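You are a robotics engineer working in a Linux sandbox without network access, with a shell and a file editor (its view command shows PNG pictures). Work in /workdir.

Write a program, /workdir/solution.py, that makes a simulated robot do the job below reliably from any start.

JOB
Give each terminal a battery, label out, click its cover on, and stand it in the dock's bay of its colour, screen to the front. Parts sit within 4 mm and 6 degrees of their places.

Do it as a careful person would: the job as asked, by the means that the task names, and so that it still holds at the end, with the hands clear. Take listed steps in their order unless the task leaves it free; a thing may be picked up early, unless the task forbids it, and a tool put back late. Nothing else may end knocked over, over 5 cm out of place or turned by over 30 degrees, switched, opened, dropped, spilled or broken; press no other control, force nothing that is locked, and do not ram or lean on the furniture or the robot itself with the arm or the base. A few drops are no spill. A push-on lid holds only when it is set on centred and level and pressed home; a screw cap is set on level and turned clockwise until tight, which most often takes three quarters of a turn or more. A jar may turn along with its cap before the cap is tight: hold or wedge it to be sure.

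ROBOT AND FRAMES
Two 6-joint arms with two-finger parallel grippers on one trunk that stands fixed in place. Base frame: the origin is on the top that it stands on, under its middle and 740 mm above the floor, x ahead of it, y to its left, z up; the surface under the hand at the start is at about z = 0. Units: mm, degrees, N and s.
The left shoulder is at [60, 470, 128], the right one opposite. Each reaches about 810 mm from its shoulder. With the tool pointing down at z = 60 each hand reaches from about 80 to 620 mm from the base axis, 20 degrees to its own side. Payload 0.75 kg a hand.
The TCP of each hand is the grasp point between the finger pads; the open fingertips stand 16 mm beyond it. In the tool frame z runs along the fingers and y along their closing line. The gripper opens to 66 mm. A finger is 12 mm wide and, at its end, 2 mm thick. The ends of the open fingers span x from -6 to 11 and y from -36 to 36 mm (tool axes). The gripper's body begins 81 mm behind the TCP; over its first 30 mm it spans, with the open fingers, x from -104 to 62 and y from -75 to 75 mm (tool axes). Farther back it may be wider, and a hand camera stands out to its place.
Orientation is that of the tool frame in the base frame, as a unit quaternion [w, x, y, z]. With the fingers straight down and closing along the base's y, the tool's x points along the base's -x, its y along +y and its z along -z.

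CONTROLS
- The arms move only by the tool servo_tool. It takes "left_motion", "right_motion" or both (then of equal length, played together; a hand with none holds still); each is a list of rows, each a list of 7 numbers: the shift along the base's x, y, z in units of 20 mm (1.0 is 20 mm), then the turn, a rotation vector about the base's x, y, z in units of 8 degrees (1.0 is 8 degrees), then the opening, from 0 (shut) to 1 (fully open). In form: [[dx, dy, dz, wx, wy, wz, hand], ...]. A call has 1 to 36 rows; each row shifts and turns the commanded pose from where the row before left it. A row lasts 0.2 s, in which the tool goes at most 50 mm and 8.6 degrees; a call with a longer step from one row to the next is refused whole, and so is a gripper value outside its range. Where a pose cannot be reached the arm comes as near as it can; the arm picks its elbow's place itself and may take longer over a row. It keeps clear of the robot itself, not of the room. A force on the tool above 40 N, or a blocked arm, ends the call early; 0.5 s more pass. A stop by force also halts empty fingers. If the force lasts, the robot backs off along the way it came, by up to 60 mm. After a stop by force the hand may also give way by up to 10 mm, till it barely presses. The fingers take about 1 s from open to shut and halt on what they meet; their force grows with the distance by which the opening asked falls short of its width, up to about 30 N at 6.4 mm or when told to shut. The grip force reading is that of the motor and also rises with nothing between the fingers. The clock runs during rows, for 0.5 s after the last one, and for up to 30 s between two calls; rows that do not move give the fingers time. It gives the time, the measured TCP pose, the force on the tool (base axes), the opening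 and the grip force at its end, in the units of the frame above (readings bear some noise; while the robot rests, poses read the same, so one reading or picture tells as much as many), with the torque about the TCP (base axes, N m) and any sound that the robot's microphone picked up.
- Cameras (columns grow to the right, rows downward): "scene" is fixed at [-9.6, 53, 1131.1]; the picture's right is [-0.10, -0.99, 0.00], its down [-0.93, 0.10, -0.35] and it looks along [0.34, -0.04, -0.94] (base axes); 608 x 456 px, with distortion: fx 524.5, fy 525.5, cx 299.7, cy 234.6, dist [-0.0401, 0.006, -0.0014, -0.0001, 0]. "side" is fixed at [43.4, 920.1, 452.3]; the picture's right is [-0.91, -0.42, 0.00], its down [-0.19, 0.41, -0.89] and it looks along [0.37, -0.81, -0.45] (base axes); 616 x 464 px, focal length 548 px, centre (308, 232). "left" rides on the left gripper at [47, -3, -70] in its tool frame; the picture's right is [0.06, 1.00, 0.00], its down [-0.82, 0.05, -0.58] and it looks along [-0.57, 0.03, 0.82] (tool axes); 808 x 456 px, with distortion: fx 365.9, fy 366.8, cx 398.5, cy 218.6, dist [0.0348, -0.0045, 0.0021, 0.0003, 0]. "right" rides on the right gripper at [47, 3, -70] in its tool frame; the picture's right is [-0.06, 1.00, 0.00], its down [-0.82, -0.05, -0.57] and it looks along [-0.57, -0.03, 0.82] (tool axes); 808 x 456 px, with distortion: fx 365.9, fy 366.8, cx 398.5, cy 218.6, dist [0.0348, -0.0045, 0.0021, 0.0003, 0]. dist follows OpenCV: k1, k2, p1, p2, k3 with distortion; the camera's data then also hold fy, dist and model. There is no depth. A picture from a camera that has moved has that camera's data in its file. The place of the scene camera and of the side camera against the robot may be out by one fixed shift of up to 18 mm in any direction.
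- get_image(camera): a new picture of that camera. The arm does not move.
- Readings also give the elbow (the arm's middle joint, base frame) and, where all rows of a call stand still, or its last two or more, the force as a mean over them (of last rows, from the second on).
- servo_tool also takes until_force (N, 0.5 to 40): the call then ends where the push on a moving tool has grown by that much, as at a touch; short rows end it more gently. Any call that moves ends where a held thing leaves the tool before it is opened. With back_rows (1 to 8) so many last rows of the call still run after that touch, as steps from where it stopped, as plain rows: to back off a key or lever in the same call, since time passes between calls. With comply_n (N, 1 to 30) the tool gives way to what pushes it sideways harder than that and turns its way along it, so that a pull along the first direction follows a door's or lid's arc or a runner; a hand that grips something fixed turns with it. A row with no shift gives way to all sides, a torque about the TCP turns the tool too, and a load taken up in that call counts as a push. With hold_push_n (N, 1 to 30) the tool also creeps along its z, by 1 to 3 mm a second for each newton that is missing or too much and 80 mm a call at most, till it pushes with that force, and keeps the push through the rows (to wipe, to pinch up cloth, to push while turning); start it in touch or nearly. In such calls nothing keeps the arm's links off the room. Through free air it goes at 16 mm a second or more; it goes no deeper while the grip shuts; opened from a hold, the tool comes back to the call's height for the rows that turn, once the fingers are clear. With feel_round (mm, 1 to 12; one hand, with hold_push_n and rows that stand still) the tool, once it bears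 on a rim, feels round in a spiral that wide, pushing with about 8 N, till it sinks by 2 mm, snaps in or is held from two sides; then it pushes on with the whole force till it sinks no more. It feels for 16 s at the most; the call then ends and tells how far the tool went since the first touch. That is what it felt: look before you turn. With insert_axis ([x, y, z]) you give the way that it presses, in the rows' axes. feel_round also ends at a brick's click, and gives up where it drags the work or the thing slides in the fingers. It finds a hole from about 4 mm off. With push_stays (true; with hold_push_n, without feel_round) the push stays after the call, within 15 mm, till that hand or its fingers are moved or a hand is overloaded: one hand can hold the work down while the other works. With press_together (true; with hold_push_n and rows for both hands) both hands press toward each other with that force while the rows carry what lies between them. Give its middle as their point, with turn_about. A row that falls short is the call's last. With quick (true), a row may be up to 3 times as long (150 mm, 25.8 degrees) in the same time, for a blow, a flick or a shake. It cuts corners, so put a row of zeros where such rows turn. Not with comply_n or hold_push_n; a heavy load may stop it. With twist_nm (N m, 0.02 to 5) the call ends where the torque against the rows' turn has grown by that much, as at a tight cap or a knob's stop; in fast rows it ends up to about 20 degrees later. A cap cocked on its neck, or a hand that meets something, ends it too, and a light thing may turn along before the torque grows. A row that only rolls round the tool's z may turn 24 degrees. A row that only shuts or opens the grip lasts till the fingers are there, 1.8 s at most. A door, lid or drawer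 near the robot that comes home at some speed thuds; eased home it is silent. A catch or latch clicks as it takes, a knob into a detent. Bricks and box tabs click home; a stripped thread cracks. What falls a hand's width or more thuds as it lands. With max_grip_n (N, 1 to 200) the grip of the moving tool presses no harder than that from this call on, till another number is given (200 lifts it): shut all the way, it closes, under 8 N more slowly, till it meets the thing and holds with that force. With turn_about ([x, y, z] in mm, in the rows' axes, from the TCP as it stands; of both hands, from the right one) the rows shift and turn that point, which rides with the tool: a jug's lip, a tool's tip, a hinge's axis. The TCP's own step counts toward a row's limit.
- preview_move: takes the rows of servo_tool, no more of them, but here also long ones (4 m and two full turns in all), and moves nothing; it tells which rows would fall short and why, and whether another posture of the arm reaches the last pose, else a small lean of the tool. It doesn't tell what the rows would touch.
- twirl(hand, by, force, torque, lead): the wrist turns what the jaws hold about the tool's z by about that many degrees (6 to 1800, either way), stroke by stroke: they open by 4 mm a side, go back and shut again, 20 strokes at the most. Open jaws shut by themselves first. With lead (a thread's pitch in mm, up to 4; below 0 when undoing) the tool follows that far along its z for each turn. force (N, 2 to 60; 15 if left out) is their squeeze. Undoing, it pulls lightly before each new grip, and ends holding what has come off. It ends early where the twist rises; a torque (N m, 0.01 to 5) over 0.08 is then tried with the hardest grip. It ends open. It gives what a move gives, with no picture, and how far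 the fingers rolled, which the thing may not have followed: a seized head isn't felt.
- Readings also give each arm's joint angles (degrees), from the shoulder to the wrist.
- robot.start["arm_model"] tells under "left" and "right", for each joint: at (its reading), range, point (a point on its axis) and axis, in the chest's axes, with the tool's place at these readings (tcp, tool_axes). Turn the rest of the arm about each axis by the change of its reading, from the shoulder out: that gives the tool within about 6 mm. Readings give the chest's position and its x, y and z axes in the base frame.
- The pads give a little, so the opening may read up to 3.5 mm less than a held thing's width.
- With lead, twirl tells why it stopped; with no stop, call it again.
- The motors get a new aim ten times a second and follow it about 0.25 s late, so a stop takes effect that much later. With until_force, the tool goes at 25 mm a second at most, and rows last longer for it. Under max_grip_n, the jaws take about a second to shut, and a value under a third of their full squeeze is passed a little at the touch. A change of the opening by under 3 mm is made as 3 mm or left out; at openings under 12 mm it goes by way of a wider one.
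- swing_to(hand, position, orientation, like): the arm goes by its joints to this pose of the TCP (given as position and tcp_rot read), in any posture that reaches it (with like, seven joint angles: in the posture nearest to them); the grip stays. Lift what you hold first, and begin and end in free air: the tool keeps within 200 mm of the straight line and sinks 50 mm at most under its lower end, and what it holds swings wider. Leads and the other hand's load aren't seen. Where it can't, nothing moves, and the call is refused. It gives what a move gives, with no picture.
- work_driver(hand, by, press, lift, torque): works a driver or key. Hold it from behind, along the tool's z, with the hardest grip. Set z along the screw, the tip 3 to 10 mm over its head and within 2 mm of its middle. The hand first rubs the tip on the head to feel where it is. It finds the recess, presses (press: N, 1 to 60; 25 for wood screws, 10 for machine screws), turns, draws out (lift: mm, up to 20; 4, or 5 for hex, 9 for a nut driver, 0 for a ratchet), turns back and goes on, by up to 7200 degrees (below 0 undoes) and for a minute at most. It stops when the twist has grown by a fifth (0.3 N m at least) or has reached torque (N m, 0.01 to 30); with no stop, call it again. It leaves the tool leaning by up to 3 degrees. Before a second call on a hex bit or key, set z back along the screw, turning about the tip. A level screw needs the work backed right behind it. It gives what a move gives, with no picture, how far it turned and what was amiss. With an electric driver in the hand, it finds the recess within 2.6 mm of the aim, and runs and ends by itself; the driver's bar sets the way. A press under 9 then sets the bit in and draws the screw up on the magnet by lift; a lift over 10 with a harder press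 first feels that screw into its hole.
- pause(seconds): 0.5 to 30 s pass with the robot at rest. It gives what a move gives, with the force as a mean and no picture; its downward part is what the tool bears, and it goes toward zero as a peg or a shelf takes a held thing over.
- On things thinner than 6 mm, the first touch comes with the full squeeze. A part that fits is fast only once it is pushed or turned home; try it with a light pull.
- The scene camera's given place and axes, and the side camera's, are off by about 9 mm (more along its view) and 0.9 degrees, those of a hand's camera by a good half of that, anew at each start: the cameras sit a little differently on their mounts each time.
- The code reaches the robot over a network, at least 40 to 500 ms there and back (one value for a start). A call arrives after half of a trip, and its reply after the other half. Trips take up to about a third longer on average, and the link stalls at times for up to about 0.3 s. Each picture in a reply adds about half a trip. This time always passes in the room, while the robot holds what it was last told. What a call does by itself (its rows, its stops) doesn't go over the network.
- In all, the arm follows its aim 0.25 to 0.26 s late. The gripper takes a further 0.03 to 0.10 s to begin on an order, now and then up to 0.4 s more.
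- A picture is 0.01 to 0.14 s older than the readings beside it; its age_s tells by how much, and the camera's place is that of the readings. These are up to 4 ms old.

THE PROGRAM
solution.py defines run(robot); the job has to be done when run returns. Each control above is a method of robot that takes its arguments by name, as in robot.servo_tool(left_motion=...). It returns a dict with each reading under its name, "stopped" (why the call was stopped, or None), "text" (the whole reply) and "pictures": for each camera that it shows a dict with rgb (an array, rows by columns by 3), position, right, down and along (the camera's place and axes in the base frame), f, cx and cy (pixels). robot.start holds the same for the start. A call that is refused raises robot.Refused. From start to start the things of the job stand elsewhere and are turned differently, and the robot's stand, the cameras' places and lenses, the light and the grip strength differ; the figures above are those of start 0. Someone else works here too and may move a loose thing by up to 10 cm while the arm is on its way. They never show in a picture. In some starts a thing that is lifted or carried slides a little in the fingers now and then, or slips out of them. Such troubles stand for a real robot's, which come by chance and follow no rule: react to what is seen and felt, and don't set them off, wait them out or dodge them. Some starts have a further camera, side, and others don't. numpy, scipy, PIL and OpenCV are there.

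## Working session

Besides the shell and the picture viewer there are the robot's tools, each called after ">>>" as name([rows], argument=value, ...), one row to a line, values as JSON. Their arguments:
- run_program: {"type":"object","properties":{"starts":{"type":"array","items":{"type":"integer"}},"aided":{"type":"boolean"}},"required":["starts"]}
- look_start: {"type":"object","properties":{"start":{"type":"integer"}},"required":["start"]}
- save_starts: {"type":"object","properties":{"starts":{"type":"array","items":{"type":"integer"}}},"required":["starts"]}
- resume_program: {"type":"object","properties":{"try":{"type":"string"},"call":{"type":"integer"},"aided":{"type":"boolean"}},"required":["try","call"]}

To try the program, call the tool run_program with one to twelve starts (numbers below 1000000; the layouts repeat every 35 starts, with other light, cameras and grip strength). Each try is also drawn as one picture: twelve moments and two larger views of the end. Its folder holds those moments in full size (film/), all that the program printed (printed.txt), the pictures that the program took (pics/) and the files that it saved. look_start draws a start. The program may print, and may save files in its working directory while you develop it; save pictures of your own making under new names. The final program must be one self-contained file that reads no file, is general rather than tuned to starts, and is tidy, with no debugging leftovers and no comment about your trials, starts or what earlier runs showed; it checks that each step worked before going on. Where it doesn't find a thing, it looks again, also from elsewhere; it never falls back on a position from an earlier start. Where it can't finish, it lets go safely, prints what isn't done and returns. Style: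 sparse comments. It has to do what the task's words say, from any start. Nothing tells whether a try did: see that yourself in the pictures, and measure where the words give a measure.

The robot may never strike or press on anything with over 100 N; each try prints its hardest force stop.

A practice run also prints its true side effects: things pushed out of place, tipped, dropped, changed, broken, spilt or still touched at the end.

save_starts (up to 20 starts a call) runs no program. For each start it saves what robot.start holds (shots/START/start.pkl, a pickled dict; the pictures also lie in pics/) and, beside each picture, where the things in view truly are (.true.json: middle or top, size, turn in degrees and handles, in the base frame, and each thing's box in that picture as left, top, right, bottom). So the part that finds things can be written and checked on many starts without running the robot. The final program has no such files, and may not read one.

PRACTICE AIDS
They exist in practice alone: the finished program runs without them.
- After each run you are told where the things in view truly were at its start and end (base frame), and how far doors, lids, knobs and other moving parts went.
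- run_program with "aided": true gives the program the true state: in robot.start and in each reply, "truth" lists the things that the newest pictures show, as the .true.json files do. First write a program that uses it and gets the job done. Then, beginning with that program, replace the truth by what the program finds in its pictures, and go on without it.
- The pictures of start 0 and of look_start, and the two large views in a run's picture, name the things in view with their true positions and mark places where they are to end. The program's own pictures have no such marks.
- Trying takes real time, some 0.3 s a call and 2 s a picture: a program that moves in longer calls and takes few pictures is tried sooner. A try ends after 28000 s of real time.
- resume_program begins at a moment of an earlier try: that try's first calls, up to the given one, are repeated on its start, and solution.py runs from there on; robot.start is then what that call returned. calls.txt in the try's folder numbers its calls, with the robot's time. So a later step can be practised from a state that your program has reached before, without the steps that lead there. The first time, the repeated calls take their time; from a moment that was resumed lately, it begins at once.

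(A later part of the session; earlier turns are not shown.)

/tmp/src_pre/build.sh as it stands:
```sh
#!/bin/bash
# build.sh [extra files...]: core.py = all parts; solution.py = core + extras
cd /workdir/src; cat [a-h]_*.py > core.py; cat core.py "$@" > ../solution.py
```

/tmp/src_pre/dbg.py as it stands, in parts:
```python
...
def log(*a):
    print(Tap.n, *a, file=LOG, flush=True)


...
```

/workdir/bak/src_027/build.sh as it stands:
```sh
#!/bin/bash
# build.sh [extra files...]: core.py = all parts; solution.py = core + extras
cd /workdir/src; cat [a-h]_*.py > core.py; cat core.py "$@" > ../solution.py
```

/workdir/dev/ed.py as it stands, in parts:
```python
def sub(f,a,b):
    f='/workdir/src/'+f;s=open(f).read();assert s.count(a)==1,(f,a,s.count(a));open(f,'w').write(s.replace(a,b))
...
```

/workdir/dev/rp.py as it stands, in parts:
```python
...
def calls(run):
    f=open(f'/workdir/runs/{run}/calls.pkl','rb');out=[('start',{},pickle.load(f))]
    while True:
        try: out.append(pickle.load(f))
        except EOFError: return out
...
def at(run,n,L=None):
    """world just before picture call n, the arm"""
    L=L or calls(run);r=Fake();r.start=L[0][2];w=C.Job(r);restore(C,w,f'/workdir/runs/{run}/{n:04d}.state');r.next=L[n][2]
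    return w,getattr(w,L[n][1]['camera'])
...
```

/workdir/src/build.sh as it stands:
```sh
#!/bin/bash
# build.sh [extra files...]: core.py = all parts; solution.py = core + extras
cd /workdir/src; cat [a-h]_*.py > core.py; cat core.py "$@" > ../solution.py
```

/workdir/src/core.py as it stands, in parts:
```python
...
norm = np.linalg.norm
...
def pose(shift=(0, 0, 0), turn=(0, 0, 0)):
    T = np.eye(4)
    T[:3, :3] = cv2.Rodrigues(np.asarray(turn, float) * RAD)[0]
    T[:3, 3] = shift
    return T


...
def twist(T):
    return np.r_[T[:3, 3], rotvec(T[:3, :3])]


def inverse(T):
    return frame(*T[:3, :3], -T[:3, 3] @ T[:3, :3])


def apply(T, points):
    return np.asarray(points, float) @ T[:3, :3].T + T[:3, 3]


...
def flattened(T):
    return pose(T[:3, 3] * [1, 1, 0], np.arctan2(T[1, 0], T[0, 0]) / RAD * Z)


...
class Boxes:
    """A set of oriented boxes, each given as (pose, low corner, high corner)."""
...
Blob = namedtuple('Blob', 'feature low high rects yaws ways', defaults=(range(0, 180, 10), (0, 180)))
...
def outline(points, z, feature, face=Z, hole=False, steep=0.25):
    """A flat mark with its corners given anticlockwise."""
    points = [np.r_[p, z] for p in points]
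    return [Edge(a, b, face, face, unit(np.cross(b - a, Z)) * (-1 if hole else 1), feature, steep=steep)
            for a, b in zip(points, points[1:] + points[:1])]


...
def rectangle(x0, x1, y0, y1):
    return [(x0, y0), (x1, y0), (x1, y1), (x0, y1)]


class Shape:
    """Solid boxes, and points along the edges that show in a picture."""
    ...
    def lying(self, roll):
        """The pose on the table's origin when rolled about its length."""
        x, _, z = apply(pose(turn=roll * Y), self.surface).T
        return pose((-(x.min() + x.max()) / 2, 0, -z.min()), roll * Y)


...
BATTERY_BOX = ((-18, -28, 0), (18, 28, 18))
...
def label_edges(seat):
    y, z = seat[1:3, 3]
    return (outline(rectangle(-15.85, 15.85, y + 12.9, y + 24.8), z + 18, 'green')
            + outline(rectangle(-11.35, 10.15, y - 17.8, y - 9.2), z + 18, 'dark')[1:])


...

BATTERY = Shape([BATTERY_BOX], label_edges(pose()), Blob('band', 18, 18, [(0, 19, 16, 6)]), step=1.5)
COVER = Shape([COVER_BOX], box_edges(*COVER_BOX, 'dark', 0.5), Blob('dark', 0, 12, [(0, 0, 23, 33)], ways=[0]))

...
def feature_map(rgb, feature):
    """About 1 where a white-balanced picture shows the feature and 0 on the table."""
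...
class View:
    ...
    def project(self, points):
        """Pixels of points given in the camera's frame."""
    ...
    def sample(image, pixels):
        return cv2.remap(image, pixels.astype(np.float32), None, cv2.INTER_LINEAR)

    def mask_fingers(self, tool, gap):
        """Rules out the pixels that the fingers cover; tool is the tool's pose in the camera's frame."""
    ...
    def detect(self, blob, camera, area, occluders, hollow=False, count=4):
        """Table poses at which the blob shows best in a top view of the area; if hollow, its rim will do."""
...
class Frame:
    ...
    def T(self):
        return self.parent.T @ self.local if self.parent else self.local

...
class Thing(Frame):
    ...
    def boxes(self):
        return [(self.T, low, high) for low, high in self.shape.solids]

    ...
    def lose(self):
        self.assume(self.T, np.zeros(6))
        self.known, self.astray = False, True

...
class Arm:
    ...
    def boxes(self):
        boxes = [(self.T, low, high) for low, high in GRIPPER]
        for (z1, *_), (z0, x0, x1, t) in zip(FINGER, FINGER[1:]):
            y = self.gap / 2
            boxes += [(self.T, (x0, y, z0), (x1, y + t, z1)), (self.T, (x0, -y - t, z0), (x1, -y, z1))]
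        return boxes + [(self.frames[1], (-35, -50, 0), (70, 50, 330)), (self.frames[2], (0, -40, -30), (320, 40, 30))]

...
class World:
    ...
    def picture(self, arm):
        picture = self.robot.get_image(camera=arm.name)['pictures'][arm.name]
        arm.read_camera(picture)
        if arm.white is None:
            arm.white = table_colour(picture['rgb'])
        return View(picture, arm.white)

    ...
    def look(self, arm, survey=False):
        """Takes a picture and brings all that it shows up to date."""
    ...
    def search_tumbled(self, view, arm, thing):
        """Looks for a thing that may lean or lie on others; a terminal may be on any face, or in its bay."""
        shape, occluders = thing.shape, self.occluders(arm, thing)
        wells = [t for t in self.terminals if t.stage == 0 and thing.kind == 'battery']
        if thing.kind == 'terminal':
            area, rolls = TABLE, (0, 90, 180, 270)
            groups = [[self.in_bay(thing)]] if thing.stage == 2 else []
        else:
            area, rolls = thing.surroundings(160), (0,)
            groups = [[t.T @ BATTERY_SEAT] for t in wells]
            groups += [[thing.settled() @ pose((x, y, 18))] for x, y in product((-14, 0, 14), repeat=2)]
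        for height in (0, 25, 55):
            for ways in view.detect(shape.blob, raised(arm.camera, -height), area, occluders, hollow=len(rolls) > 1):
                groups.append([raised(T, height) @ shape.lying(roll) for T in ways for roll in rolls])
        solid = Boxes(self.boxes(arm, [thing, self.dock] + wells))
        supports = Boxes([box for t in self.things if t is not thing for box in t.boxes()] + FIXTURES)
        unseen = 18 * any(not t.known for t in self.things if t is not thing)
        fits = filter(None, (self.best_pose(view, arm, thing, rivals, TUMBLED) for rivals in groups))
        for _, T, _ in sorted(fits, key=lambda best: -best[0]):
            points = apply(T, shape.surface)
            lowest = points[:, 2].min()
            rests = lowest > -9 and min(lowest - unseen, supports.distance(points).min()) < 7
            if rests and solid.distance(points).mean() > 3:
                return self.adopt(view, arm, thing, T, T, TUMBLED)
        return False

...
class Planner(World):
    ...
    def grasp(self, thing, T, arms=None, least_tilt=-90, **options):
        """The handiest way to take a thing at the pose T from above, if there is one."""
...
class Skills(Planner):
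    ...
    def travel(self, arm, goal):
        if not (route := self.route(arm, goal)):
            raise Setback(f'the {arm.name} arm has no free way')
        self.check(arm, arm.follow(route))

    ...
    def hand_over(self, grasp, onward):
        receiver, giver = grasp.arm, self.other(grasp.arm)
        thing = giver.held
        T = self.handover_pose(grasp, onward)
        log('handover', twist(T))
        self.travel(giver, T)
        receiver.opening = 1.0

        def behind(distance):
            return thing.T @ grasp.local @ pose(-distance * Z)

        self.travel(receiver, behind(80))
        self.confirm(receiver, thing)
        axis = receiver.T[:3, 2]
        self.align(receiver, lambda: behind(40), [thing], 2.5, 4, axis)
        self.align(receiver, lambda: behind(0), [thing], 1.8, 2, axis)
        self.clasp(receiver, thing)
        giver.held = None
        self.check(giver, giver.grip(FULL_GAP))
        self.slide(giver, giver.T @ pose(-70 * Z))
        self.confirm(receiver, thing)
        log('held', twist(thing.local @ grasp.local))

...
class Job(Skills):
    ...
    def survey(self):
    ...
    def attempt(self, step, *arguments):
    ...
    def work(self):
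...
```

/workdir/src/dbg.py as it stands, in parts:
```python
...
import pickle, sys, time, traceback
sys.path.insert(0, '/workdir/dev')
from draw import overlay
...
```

```bash
cd /workdir; for s in 0 5 12 20; do echo == $s; grep -v -e ' sag' -e ' look ' -e align runs/028_start$s/log.txt | cut -c1-170; done
```

```text
== 0
28 pick cover right [316.6 -67.3  -0.1  -0.    0.  164.2] [ -0.   -3.   20.  127.3 127.3   0. ]
42 clasp cover 45.2
44 held [ 0.3 -0.  -0.2 -0.  -0.1  0.2]
44 handover [225.   50.  200.   -0.  -93.4 -46.7]
54 clasp cover 44.9
57 held [-0.1 -0.   0.3  0.  -0.3  0.2]
57 put cover [ 190.    70.    11.6 -127.3  127.3    0. ]
66 TURNED cover 180 [ 189.7   69.8   11.5  127.3 -127.2   -0. ]
68 view
71 view
71 pick battery right [419.3 -71.2   0.1   0.    0.  -12.5] [ -0.   -3.   26.  127.3 127.3   0. ]
78 clasp battery 35.1
80 held [ 0.9  0.  -0.8 -0.1  0.7  0.1]
80 handover [225.   50.  200.  -23.5 -87.8 -23.5]
92 clasp battery 35.1
95 held [-0.8  0.  -0.7  0.  -0.   0. ]
95 put battery [ 210.   150.    18.  -127.3  127.3    0. ]
104 SETBACK the battery is not where it was
104 TURN battery Setback('the battery is not where it was')
104 TURNED battery 180 [ 209.5  150.4   18.  -127.2  127.4    0. ]
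106 view
109 view
109 pick red terminal left [382.7 235.7   0.   -0.1  -0.1 102.4] [ -0.  -11.   20.  127.3 127.3   0. ]
117 clasp red terminal 55.4
119 held [-0.3  0.  -0.4  0.  -0.1  0.3]
119 handover [225.  -50.  200.   23.5 -87.8  23.5]
131 clasp red terminal 55.8
134 held [-2.3  0.   0.2 -0.1 -0.4 -0.8]
134 put red terminal [ 210.   -50.    21.  -127.3  127.3    0. ]
143 TURNED terminal 180 [ 209.7  -50.7   20.5  127.7 -126.9   -0. ]
145 view
148 view
== 5
24 pick cover right [327.8 -81.   -0.1   0.   -0.   83.5] [ -0.   -3.   20.  127.3 127.3   0. ]
32 clasp cover 45.4
34 held [-0.1  0.   0.   0.   0.5  0.1]
34 handover [225.   50.  200.   -0.  -93.4 -46.7]
42 clasp cover 45.0
45 held [ 0.6  0.1 -0.3  0.1  0.3  0.2]
45 put cover [190.   50.   11.6 -46.6 173.9   0. ]
54 TURNED cover 180 [189.9  49.5  11.6 -46.6 173.9   0.1]
56 view
59 view
59 pick battery left [ 269.3   61.     0.1    0.    -0.  -124.6] [ -0.   -3.   26.  127.3 127.3   0. ]
67 clasp battery 35.3
69 held [-1.3  0.   0.1 -0.1  0.4  0. ]
69 handover [ 175.   -50.   160.   -13.2 -100.2   80.2]
81 clasp battery 35.3
84 held [-0.8 -0.   0.1  0.  -0.1 -0. ]
84 put battery [ 110.   -70.    18.  -173.9   46.6    0. ]
94 SETBACK the battery is not where it was
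94 TURN battery Setback('the battery is not where it was')
94 TURNED battery 180 [ 110.   -69.6   18.  -173.9   46.4    0. ]
96 view
99 view
99 pick red terminal left [309.5 296.4  -0.1   0.2   0.1  90.9] [ -0.  -11.   20.  127.3 127.3   0. ]
106 clasp red terminal 55.4
108 held [-1.4  0.   0.5 -0.2 -0.1 -0.2]
108 handover [225.  -50.  200.   23.5 -87.8  23.5]
124 clasp red terminal 55.8
127 held [ 0.9  0.   0.  -0.  -0.3 -0. ]
127 put red terminal [270.  -50.   21.  -46.6 173.9   0. ]
137 TURNED terminal 180 [ 270.9  -48.8   20.9   46.3 -173.9   -0.1]
139 view
142 view
== 12
36 pick cover right [ 331.7 -231.    -0.    -0.     0.    37. ] [ -0.   -3.   20.  127.3 127.3   0. ]
46 clasp cover 45.0
48 held [ 0.2 -0.  -1.5 -0.  -0.4  0.2]
48 handover [225.   50.  200.   -0.  -93.4 -46.7]
62 clasp cover 45.0
65 held [ 1.8  0.  -0.4  0.   0.4 -0.2]
65 put cover [ 210.    70.    11.6 -127.3  127.3    0. ]
74 TURNED cover 180 [ 210.1   71.2   11.6  127.  -127.5   -0.1]
76 view
79 view
79 pick battery right [ 333.8 -145.     0.1   -0.    -0.    95.7] [ -0.   -3.   26.  127.3 127.3   0. ]
88 clasp battery 35.0
90 held [-1.   0.  -0.6  0.   0.7 -0. ]
90 handover [225.   50.  200.  -23.5 -87.8 -23.5]
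102 clasp battery 35.0
105 held [1.1 0.  0.4 0.  0.2 0. ]
105 put battery [130.  70.  18.   0. 180.   0.]
114 SETBACK the battery is not where it was
114 TURN battery Setback('the battery is not where it was')
114 TURNED battery 180 [130.   69.8  18.    0.4 180.   -0. ]
116 view
119 view
119 pick red terminal left [323.6 184.6  -0.2   0.   -0.   88.5] [ -0.  -11.   20.  127.3 127.3   0. ]
129 clasp red terminal 55.5
131 held [-0.3  0.1 -0.8  0.2 -0.2 -0.2]
131 handover [225.  -50.  200.   23.5 -87.8  23.5]
139 clasp red terminal 55.5
142 held [ 1.1 -0.  -0.3  0.  -0.3  0.1]
142 put red terminal [170.  -90.   21.  -90.  155.9   0. ]
152 TURNED terminal 180 [171.2 -89.2  20.8 -90.1 155.8  -0. ]
154 view
157 view
== 20
24 pick cover right [ 265.  -207.1   -0.    -0.     0.    94.8] [ -0.   -3.   20.  127.3 127.3   0. ]
32 clasp cover 45.2
34 held [-0.4  0.  -0.5  0.1  0.3  0.3]
34 handover [225.   50.  200.   -0.  -93.4 -46.7]
44 clasp cover 44.9
47 held [-3.9 -0.2  2.5 -0.  -1.5  0.5]
47 put cover [ 190.    50.    11.6 -127.3  127.3    0. ]
56 TURNED cover 180 [ 190.6   50.5   11.7  126.9 -127.7   -0. ]
58 view
61 view
61 pick battery right [ 156.3 -128.     0.    -0.    -0.    16.1] [ -0.   -3.   26.  127.3 127.3   0. ]
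68 clasp battery 35.1
70 held [ 0.9  0.1 -0.9 -0.   0.1 -0. ]
70 handover [225.   50.  200.  -23.5 -87.8 -23.5]
84 clasp battery 35.1
87 held [-0.4 -0.  -0.6 -0.  -0.2  0. ]
87 put battery [150.  130.   18.  -46.6 173.9   0. ]
96 SETBACK the battery is not where it was
96 TURN battery Setback('the battery is not where it was')
96 TURNED battery 180 [151.3 130.5  18.  -46.6 173.9   0. ]
98 view
98 pick red terminal left [311.1 250.1  -0.   -0.    0.  -90.8] [ -0.  -11.   20.  127.3 127.3   0. ]
105 clasp red terminal 55.4
107 held [0.6 0.1 0.3 0.2 0.1 0.3]
107 handover [ 225.   -50.   200.   -13.2 -100.2   80.2]
118 clasp red terminal 55.7
121 held [ 0.9  0.   0.  -0.   0.3 -0.3]
121 put red terminal [ 170.   -50.    21.  -127.3  127.3    0. ]
131 TURNED terminal 180 [ 170.8  -48.4   20.6  127.6 -126.9   -0. ]
133 view
136 view
```

```bash
cd /workdir; cat tmp/raw.py; ./py tmp/raw.py tmp/m.png 2 0.9 028_start0 84 104 106 109; ./py tmp/raw.py tmp/m2.png 2 0.9 028_start12 94 114 116 119
```

```text
from rp import *
out,cols,sc=sys.argv[1],int(sys.argv[2]),float(sys.argv[3]);ims=[];cache={}
for a in sys.argv[4:]:
    if 'start' in a: run=a;L=calls(run);continue
    im=list(L[int(a)][2]['pictures'].values())[0]['rgb'][...,::-1].copy();im=cv2.resize(im,None,fx=sc,fy=sc);cv2.putText(im,a,(4,16),0,.6,(0,255,255));ims.append(im)
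while len(ims)%cols: ims.append(ims[0]*0)
cv2.imwrite(out,np.vstack([np.hstack(ims[i:i+cols]) for i in range(0,len(ims),cols)]))Traceback (most recent call last):
  File "/workdir/tmp/raw.py", line 5, in <module>
    im=list(L[int(a)][2]['pictures'].values())[0]['rgb'][...,::-1].copy();im=cv2.resize(im,None,fx=sc,fy=sc);cv2.putText(im,a,(4,16),0,.6,(0,255,255));ims.append(im)
       ~~~~~~~~~~~~~~~~~~~~~~~~~~~~~~~~~~~~~~~^^^
IndexError: list index out of range
Traceback (most recent call last):
  File "/workdir/tmp/raw.py", line 5, in <module>
    im=list(L[int(a)][2]['pictures'].values())[0]['rgb'][...,::-1].copy();im=cv2.resize(im,None,fx=sc,fy=sc);cv2.putText(im,a,(4,16),0,.6,(0,255,255));ims.append(im)
       ~~~~~~~~~~~~~~~~~~~~~~~~~~~~~~~~~~~~~~~^^^
IndexError: list index out of range
```

View /workdir/tmp/m.png

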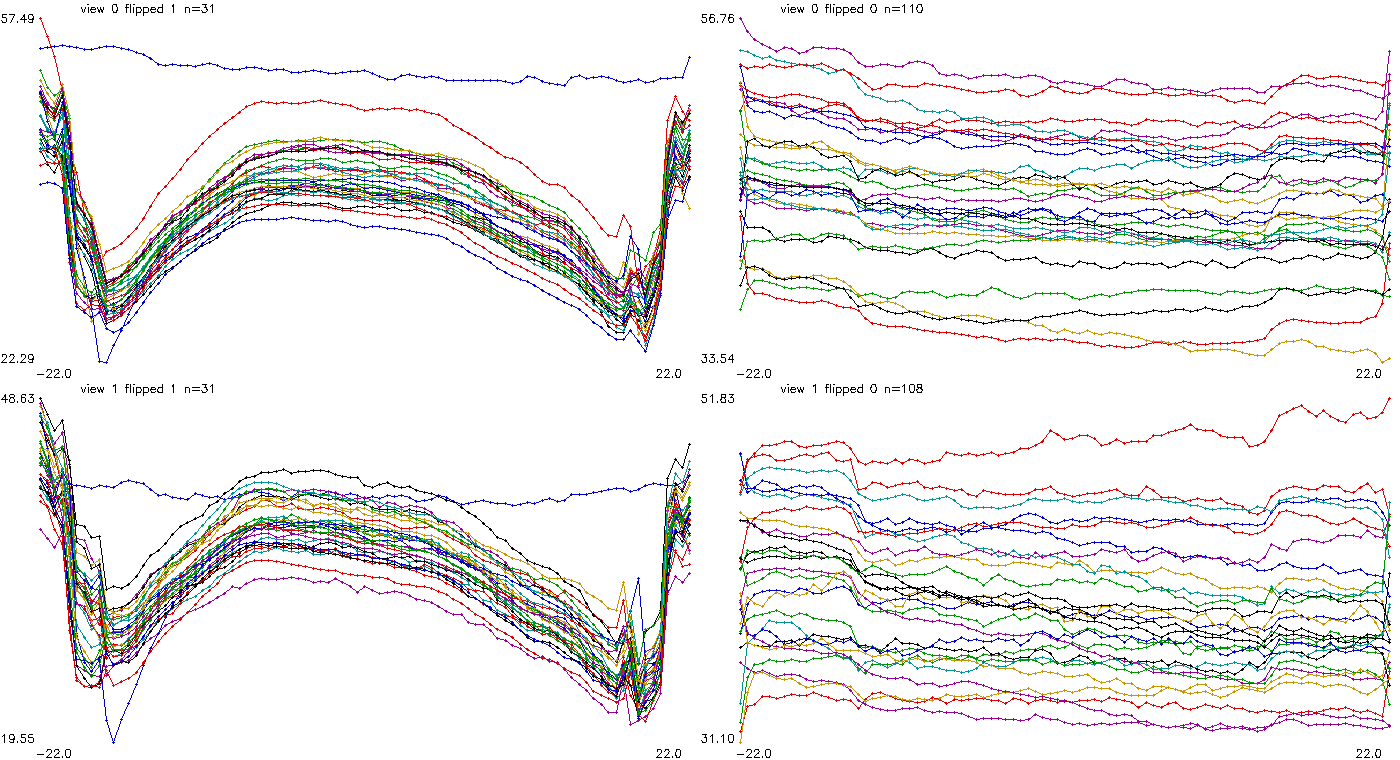

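```bash
cd /workdir; for s in 0 5 12 20; do grep ' look ' runs/028_start$s/log.txt | awk '$1>80 && $1<122{printf "%s%s ",$1,$3}'; echo; done;  ./py tmp/raw.py tmp/m.png 2 0.9 028_start0 104 106 109 028_start12 114 116 119
```

```text
83l 85l 87l 89l 91l 95l 98l 100l 104l 106l 109r 112l 114l 116l 119l 
84r 88r 90r 94r 96r 99l 101l 103l 105l 108l 111r 113r 115r 117r 119r 121r 
81r 83r 85r 87r 90r 93l 95l 97l 99l 101l 105l 108l 110l 114l 116l 119r 
81l 83l 87l 90l 92l 96l 98l 100l 102l 104l 107l 111r 113r 115r 117r 121r 
```

View /workdir/tmp/m.png

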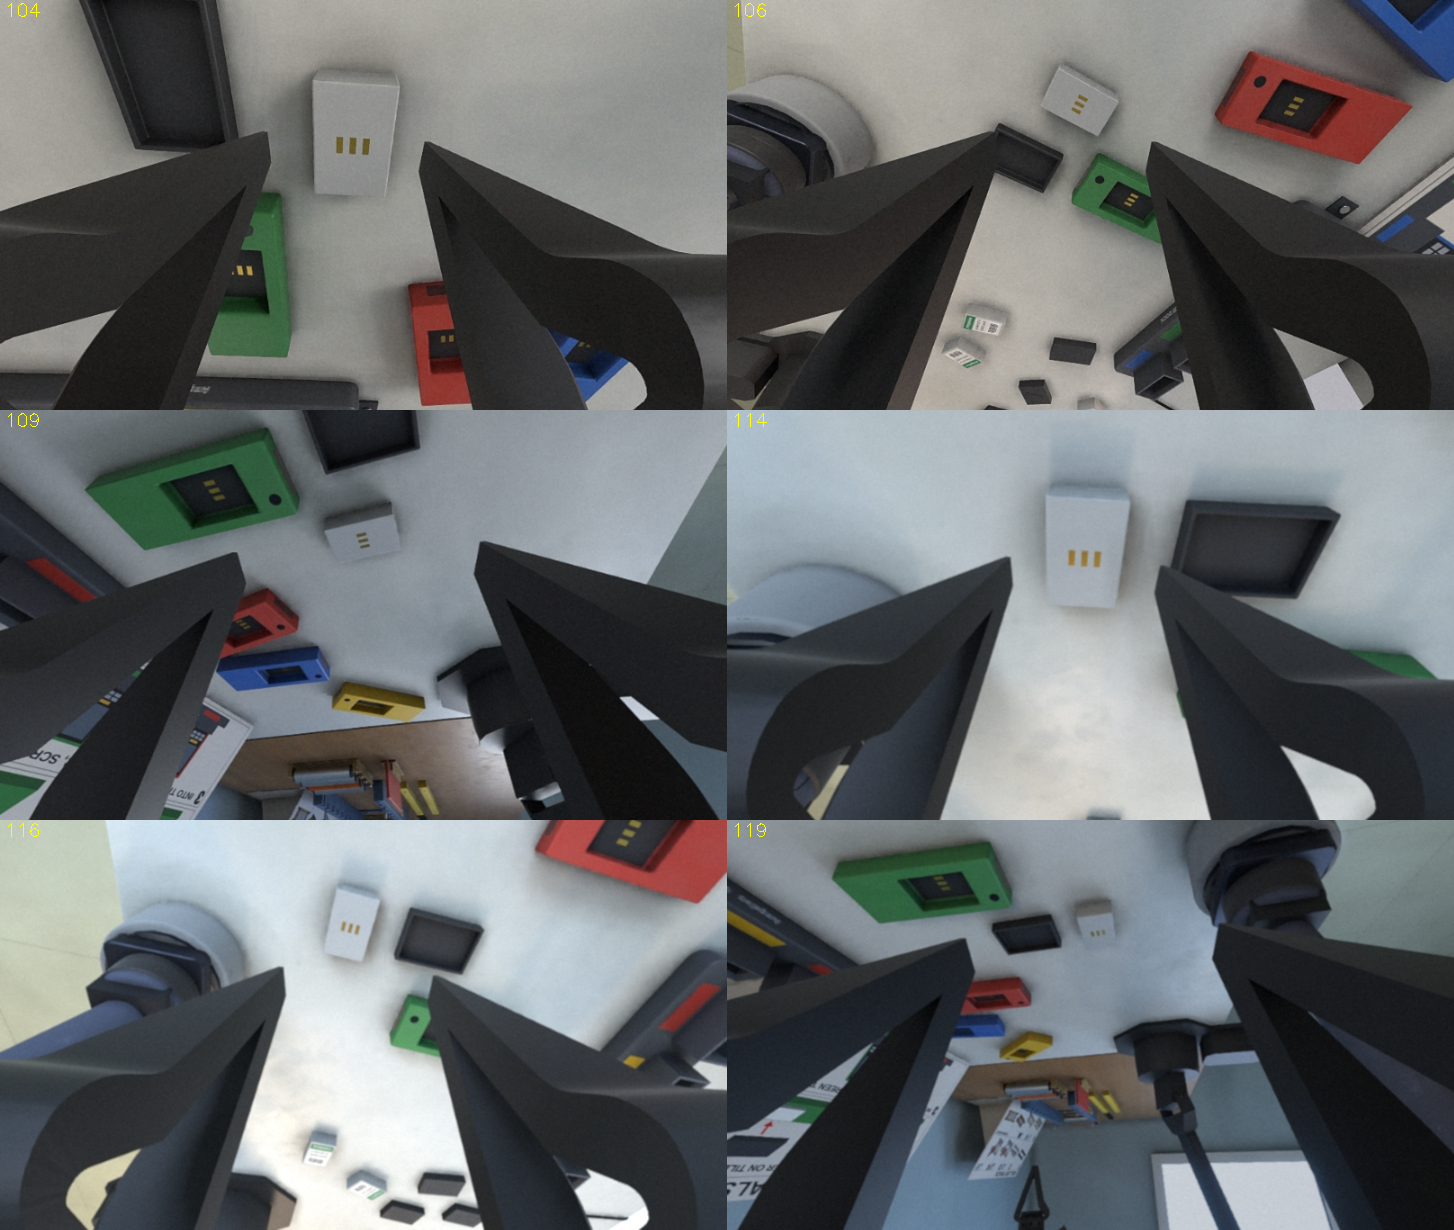

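```bash
cd /workdir; cat > tmp/ct.py <<'EOF'
from rp import *
from core import *
import core;core.log=lambda *a:None
ims=[]
for run,n in (('028_start0',104),('028_start5',94),('028_start12',114),('028_start20',96)):
    w,arm=at(run,n);v=w.picture(arm)
    t=next(t for t in w.things if t.kind=='battery' and t.roll==180)
    xs=np.arange(-22,22,.1);ys=np.arange(-32,32,.1)
    g=np.stack(np.broadcast_arrays(xs[None],ys[:,None],0.),-1)
    rgb=v.sample(v.rgb,v.project(apply(inverse(arm.camera)@t.T,g)))
    f=feature_map(rgb,'yellow');f[:220]=0;f[-220:]=0
    k,lab,st,c=cv2.connectedComponentsWithStats(np.uint8(f>.5))
    print([(round(s[0]/10-22,1),round((s[0]+s[2])/10-22,1),round(s[1]/10-32,1),round((s[1]+s[3])/10-32,1)) for s in st[1:] if s[4]>200],f.max())
    ims.append(np.clip(rgb*1.2,0,255).astype(np.uint8)[...,::-1])
cv2.imwrite('tmp/m.png',cv2.resize(np.hstack(ims),None,fx=.6,fy=.6))
EOF
./py tmp/ct.py
```

```text
[(np.float64(5.3), np.float64(8.2), np.float64(-5.3), np.float64(2.7)), (np.float64(-6.7), np.float64(-3.8), np.float64(-5.2), np.float64(2.7)), (np.float64(-0.7), np.float64(2.2), np.float64(-5.2), np.float64(2.8))] 1.0
[(np.float64(-6.6), np.float64(-4.1), np.float64(-8.8), np.float64(-1.4)), (np.float64(-0.5), np.float64(2.0), np.float64(-8.7), np.float64(-1.2)), (np.float64(5.5), np.float64(8.1), np.float64(-8.5), np.float64(-1.1))] 1.0
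[(np.float64(-7.6), np.float64(-4.5), np.float64(-3.6), np.float64(4.6)), (np.float64(-1.6), np.float64(1.6), np.float64(-3.6), np.float64(4.6)), (np.float64(4.4), np.float64(7.5), np.float64(-3.5), np.float64(4.6))] 1.0
[(np.float64(-7.4), np.float64(-4.4), np.float64(-4.4), np.float64(3.4)), (np.float64(-1.4), np.float64(1.6), np.float64(-4.4), np.float64(3.3)), (np.float64(4.7), np.float64(7.6), np.float64(-4.4), np.float64(3.4))] 1.0
```

View /workdir/tmp/m.png

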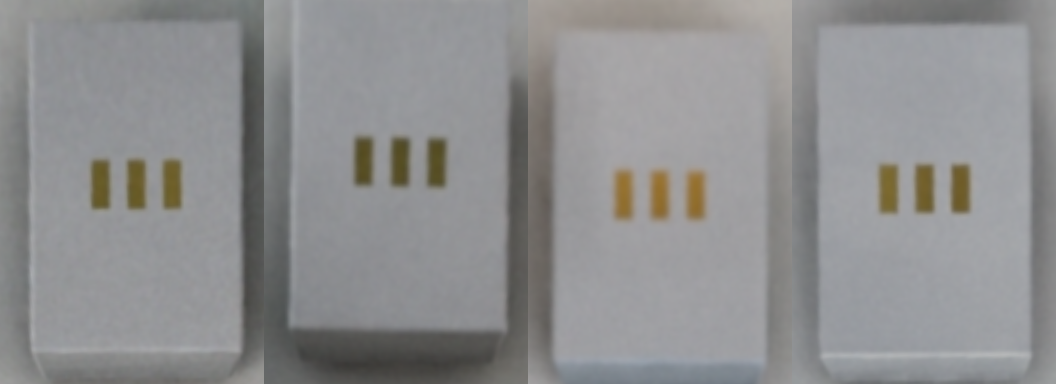

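```bash
cd /workdir; cat > tmp/e.py <<'EOF'
import sys;sys.path.insert(0,'/workdir/dev')
from ed import *
sub('b_models.py','''BATTERY = Shape([BATTERY_BOX], label_edges(pose()), Blob('band', 18, 18, [(0, 19, 16, 6)]), step=1.5)
''','''CONTACT_EDGES = [e for x in (-6, 0, 6) for e in outline(rectangle(x - 1.5, x + 1.5, -4, 4), 0, 'yellow', face=-Z)]
CONTACTS = Blob('yellow', 18, 18, [(0, 0, 7.5, 4)], ways=[0])
BATTERY = Shape([BATTERY_BOX], label_edges(pose()) + CONTACT_EDGES, Blob('band', 18, 18, [(0, 19, 16, 6)]), step=1.5)
''')
sub('f_world.py','''        solid = Boxes(self.boxes(arm, [thing, self.dock] + wells))
''','''        if thing.kind == 'battery':
            groups += [[T @ shape.lying(180)] for T, in view.detect(CONTACTS, arm.camera, area, occluders)]
        solid = Boxes(self.boxes(arm, [thing, self.dock] + wells))
''')
sub('h_job.py','''        self.travel(receiver, behind(80))
''','''        self.travel(receiver, behind(80))
        if thing.kind == 'battery':
            # Its ends look alike until the label shows.
            self.look(receiver)
            swap = pose(turn=180 * Z * (thing.seen is False))
            thing.local, grasp = thing.local @ swap, grasp._replace(local=swap @ grasp.local)
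''')
EOF
./py tmp/e.py; src/build.sh dbg.py; cat > tmp/ct.py <<'EOF'
from rp import *
from core import *
import core;core.log=lambda *a:None
tp=World.try_pose
def try_pose(s,v,a,t,T,sg):
    r=tp(s,v,a,t,T,sg)
    if T[2,2]<0: print('     try',twist(T)[:3],'%.2f'%r[0])
    return r
World.try_pose=try_pose
for run,ns in (('028_start0',(104,106,109)),('028_start5',(94,96,99)),('028_start12',(114,116,119)),('028_start20',(96,98)),('027_start22',(205,210))):
  L=calls(run)
  for n in ns:
    w,arm=at(run,n,L)
    t=next(t for t in w.things if t.kind=='battery' and (t.roll==180 or t.astray));T=t.T
    v=w.picture(arm);v.mask_fingers(inverse(arm.camera)@arm.T,arm.gap)
    t.lose();t.local=pose((30,20,0))@flattened(T)
    r=w.search_tumbled(v,arm,t)
    print(run,n,'d %.0f'%norm((arm.camera-T)[:3,3]),r,t.roll,twist(inverse(T)@t.T) if r else T[:3,3],np.sqrt(np.diag(w.filter.P)[t.states]) if r else '')
EOF
./py tmp/ct.py
```

```text
     try [209.5 152.9  18. ] 0.21
028_start0 104 d 150 False 0 [209.5 150.4  18. ] 
     try [212.  150.4  18. ] 1.00
028_start0 106 d 286 True 180 [ 0.2 -1.9 -0.8  0.   0.6 -0.7] [ 4.8  2.8 13.3 11.4  9.1  3.3]
028_start0 109 d 272 False 0 [209.5 150.4  18. ] 
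     try [112.5 -67.1  18. ] 1.00
028_start5 94 d 156 True 180 [ 0.6 -4.2 -1.6 -1.5 -0.9  0.7] [1.8 2.2 2.4 4.  5.1 2.5]
     try [112.5 -67.1  18. ] 1.00
028_start5 96 d 295 True 180 [ 0.6 -4.6  0.  -3.7 -1.2  0.1] [ 3.4  8.3 10.7  7.   7.6  5.3]
     try [112.5 -62.1  18. ] 0.64
028_start5 99 d 369 False 0 [110.  -69.6  18. ] 
     try [130.   69.8  18. ] 1.00
028_start12 114 d 156 True 180 [-0.1 -0.2  1.3 -0.3 -1.  -0.1] [1.7 2.  2.4 4.3 5.5 2.5]
     try [130.   69.8  18. ] 1.00
028_start12 116 d 288 True 180 [ 0.1  0.2  1.4 -9.6 -1.6 -0.3] [1.8 5.3 8.9 8.  9.4 4.9]
028_start12 119 d 366 False 0 [130.   69.8  18. ] 
     try [151.3 130.5  18. ] 1.00
028_start20 96 d 146 True 180 [ 0.1 -0.6  0.1 -0.4 -0.2 -0.2] [1.7 1.9 2.  4.  5.1 2.1]
     try [151.3 130.5  18. ] 1.00
028_start20 98 d 281 True 180 [-0.4 -0.2  0.  -0.6  1.9 -0.1] [ 1.9  3.6  9.  10.  11.3  4. ]
     try [106.1 -63.7  18. ] 1.00
027_start22 205 d 209 True 180 [ -88.6   25.3  -80.4 -124.1  128.3   -1.9] [ 6.1  3.8 13.4  9.2  7.2  3.3]
     try [106.1 -61.2  18. ] 1.00
027_start22 210 d 224 True 180 [ -87.2   27.4  -77.4 -125.2  129.2   -0. ] [ 7.2  2.5 11.1  7.4  5.1  2.8]
```

```bash
cd /workdir; cat > src/x_turn.py <<'EOF'


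LIMIT = 14


def main(robot):
    w = Job(robot); w.survey()
    turned = []
    for kind in ('cover', 'battery', 'terminal', 'battery'):
        t = next(t for t in w.things if t.kind == kind and t not in turned and w.grasp(t, t.T))
        turned.append(t)
        w.attempt(w.turn_over, t, w.grasp(t, t.T))
        log('TURNED', kind, t.roll, twist(t.T))
    for t in turned:
        t.lose()
        t.local = pose((20, -15, 0)) @ flattened(t.T)
    w.upset = True
    w.work()
EOF
src/build.sh dbg.py x_turn.py; rm -rf runs/022_* ; df -h /workdir | tail -1
```

```text
/dev/vda        252G   18G   64G  23% /
```

>>> run_program(starts=[0,5,12,20])

```text
start 0: the program ran to its end; ended at 1195 s after 872 calls; force stops 0; side effects: none; picture: runs/029_start0/film.png
truly, at the start (base frame, mm): red terminal middle [371.0, 238.0, 11.0], turned 103.0 degrees; battery pack middle [509.0, -364.0, 9.0], turned -123.0 degrees; yellow terminal middle [257.0, 470.0, 11.0], turned -127.0 degrees; battery pack middle [411.0, -68.0, 9.0], turned -12.0 degrees; green terminal middle [309.0, 86.0, 11.0], turned 90.0 degrees; battery pack middle [235.0, -196.0, 9.0], turned 98.0 degrees; blue terminal middle [368.0, 333.0, 11.0], turned 88.0 degrees; battery pack middle [237.0, -296.0, 9.0], turned -116.0 degrees; battery cover middle [308.0, -65.0, 6.0], turned -15.0 degrees; battery cover middle [384.0, -209.0, 6.0], turned -73.0 degrees; battery cover middle [390.0, -364.0, 6.0], turned 37.0 degrees; battery cover middle [359.0, -505.0, 6.0], turned 178.0 degrees; terminal leaflet middle [614.0, 317.0, 133.0], turned -84.0 degrees
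truly, at the end (base frame, mm): red terminal middle [494.0, 122.0, 92.0], turned 90.0 degrees; battery pack middle [502.0, -57.0, 103.0], turned 90.0 degrees; yellow terminal middle [496.0, 32.0, 92.0], turned 90.0 degrees; battery pack middle [502.0, 122.0, 103.0], turned 90.0 degrees; green terminal middle [494.0, -58.0, 92.0], turned 90.0 degrees; battery pack middle [503.0, 32.0, 103.0], turned 90.0 degrees; blue terminal middle [495.0, -147.0, 92.0], turned 91.0 degrees; battery pack middle [504.0, -147.0, 103.0], turned 91.0 degrees; battery cover middle [511.0, -147.0, 104.0], turned -89.0 degrees; battery cover middle [511.0, 122.0, 104.0], turned -90.0 degrees; battery cover middle [511.0, -58.0, 104.0], turned 90.0 degrees; battery cover middle [512.0, 32.0, 104.0], turned -90.0 degrees; terminal leaflet middle [614.0, 317.0, 133.0], turned -84.0 degrees
the cover is not where it was
the cover lies the other way up
the yellow terminal is not where it was
calls 872 wall 2228 cpu 96

start 5: the program ran to its end; ended at 1317 s after 850 calls; force stops 0; side effects: none; picture: runs/029_start5/film.png
truly, at the start (base frame, mm): red terminal middle [313.0, 296.0, 11.0], turned 91.0 degrees; battery pack middle [271.0, 61.0, 9.0], turned -125.0 degrees; yellow terminal middle [361.0, 508.0, 11.0], turned -66.0 degrees; battery pack middle [312.0, -399.0, 9.0], turned -165.0 degrees; green terminal middle [276.0, 178.0, 11.0], turned 83.0 degrees; battery pack middle [193.0, -73.0, 9.0], turned -138.0 degrees; blue terminal middle [325.0, 395.0, 11.0], turned 92.0 degrees; battery pack middle [286.0, -309.0, 9.0], turned 41.0 degrees; battery cover middle [330.0, -82.0, 6.0], turned -97.0 degrees; battery cover middle [290.0, -179.0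, 6.0], turned -107.0 degrees; battery cover middle [386.0, -271.0, 6.0], turned 159.0 degrees; battery cover middle [407.0, -366.0, 6.0], turned -65.0 degrees; terminal leaflet middle [638.0, 371.0, 133.0], turned -90.0 degrees
truly, at the end (base frame, mm): red terminal middle [495.0, 173.0, 92.0], turned 90.0 degrees; battery pack middle [503.0, -7.0, 103.0], turned 90.0 degrees; yellow terminal middle [495.0, 84.0, 92.0], turned 90.0 degrees; battery pack middle [505.0, 84.0, 103.0], turned 90.0 degrees; green terminal middle [495.0, -8.0, 92.0], turned 90.0 degrees; battery pack middle [502.0, 173.0, 103.0], turned 90.0 degrees; blue terminal middle [495.0, -97.0, 92.0], turned 90.0 degrees; battery pack middle [503.0, -96.0, 103.0], turned 91.0 degrees; battery cover middle [512.0, -8.0, 104.0], turned -90.0 degrees; battery cover middle [511.0, 173.0, 104.0], turned -90.0 degrees; battery cover middle [511.0, -97.0, 104.0], turned 90.0 degrees; battery cover middle [512.0, 84.0, 104.0], turned -90.0 degrees; terminal leaflet middle [638.0, 371.0, 133.0], turned -90.0 degrees
the cover lies the other way up
the cover is not where it was
calls 850 wall 2311 cpu 94

start 12: the program ran to its end; ended at 1312 s after 793 calls; force stops 0; side effects: none; picture: runs/029_start12/film.png
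truly, at the start (base frame, mm): red terminal middle [331.0, 185.0, 11.0], turned 88.0 degrees; battery pack middle [341.0, -144.0, 9.0], turned 95.0 degrees; yellow terminal middle [350.0, 417.0, 11.0], turned -48.0 degrees; battery pack middle [315.0, -568.0, 9.0], turned -21.0 degrees; green terminal middle [278.0, -19.0, 11.0], turned 87.0 degrees; battery pack middle [264.0, -343.0, 9.0], turned -116.0 degrees; blue terminal middle [415.0, 282.0, 11.0], turned -100.0 degrees; battery pack middle [172.0, -265.0, 9.0], turned -5.0 degrees; battery cover middle [339.0, -231.0, 6.0], turned -143.0 degrees; battery cover middle [381.0, -317.0, 6.0], turned -84.0 degrees; battery cover middle [462.0, -403.0, 6.0], turned -100.0 degrees; battery cover middle [350.0, -421.0, 6.0], turned -102.0 degrees; terminal leaflet middle [626.0, 298.0, 133.0], turned -88.0 degrees
truly, at the end (base frame, mm): red terminal middle [495.0, 74.0, 92.0], turned 90.0 degrees; battery pack middle [503.0, -106.0, 103.0], turned 90.0 degrees; yellow terminal middle [495.0, -16.0, 92.0], turned 90.0 degrees; battery pack middle [503.0, -16.0, 103.0], turned 90.0 degrees; green terminal middle [496.0, -107.0, 92.0], turned 90.0 degrees; battery pack middle [505.0, -198.0, 103.0], turned 90.0 degrees; blue terminal middle [494.0, -197.0, 92.0], turned 90.0 degrees; battery pack middle [502.0, 74.0, 103.0], turned 90.0 degrees; battery cover middle [512.0, 74.0, 104.0], turned -90.0 degrees; battery cover middle [512.0, -107.0, 104.0], turned -90.0 degrees; battery cover middle [511.0, -197.0, 104.0], turned -90.0 degrees; battery cover middle [512.0, -16.0, 104.0], turned -90.0 degrees; terminal leaflet middle [626.0, 298.0, 133.0], turned -88.0 degrees; steel roller middle [455.0, 725.0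, 24.0], turned -90.0 degrees
the cover is not where it was
calls 793 wall 2283 cpu 90

start 20: the program ran to its end; ended at 484 s after 289 calls; force stops 0; side effects: none; picture: runs/029_start20/film.png
truly, at the start (base frame, mm): red terminal middle [312.0, 253.0, 11.0], turned -91.0 degrees; battery pack middle [158.0, -125.0, 9.0], turned 16.0 degrees; yellow terminal middle [262.0, 501.0, 11.0], turned -95.0 degrees; battery pack middle [433.0, -351.0, 9.0], turned 71.0 degrees; green terminal middle [266.0, 117.0, 11.0], turned -135.0 degrees; battery pack middle [308.0, -27.0, 9.0], turned 79.0 degrees; blue terminal middle [382.0, 354.0, 11.0], turned 62.0 degrees; battery pack middle [169.0, -231.0, 9.0], turned 62.0 degrees; battery cover middle [287.0, -106.0, 6.0], turned -115.0 degrees; battery cover middle [267.0, -205.0, 6.0], turned -85.0 degrees; battery cover middle [358.0, -234.0, 6.0], turned -27.0 degrees; battery cover middle [207.0, -401.0, 6.0], turned -135.0 degrees; terminal leaflet middle [582.0, 388.0, 133.0], turned -91.0 degrees
truly, at the end (base frame, mm): red terminal middle [300.0, 228.0, 11.0], turned -10.0 degrees; battery pack middle [213.0, -68.0, 9.0], turned 150.0 degrees; yellow terminal middle [262.0, 501.0, 11.0], turned -95.0 degrees; battery pack middle [153.0, -48.0, 9.0], turned 150.0 degrees; green terminal middle [265.0, 115.0, 11.0], turned -133.0 degrees; battery pack middle [308.0, -27.0, 9.0], turned 79.0 degrees; blue terminal middle [382.0, 354.0, 11.0], turned 62.0 degrees; battery pack middle [169.0, -231.0, 9.0], turned 62.0 degrees; battery cover middle [287.0, -106.0, 6.0], turned -115.0 degrees; battery cover middle [192.0, 53.0, 6.0], turned 90.0 degrees; battery cover middle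 [358.0, -234.0, 6.0], turned -27.0 degrees; battery cover middle [207.0, -401.0, 6.0], turned -135.0 degrees; terminal leaflet middle [582.0, 388.0, 133.0], turned -91.0 degrees
the left arm was stopped
no place for the green terminal
no place for the green terminal
no place for the green terminal
no place for the green terminal
no place for the green terminal
no place for the green terminal
no place for the green terminal
no place for the green terminal
no place for the green terminal
no place for the green terminal
no place for the green terminal
no place for the red terminal
no place for the red terminal
RuntimeError: too many: no place for the red terminal
calls 289 wall 978 cpu 85
```

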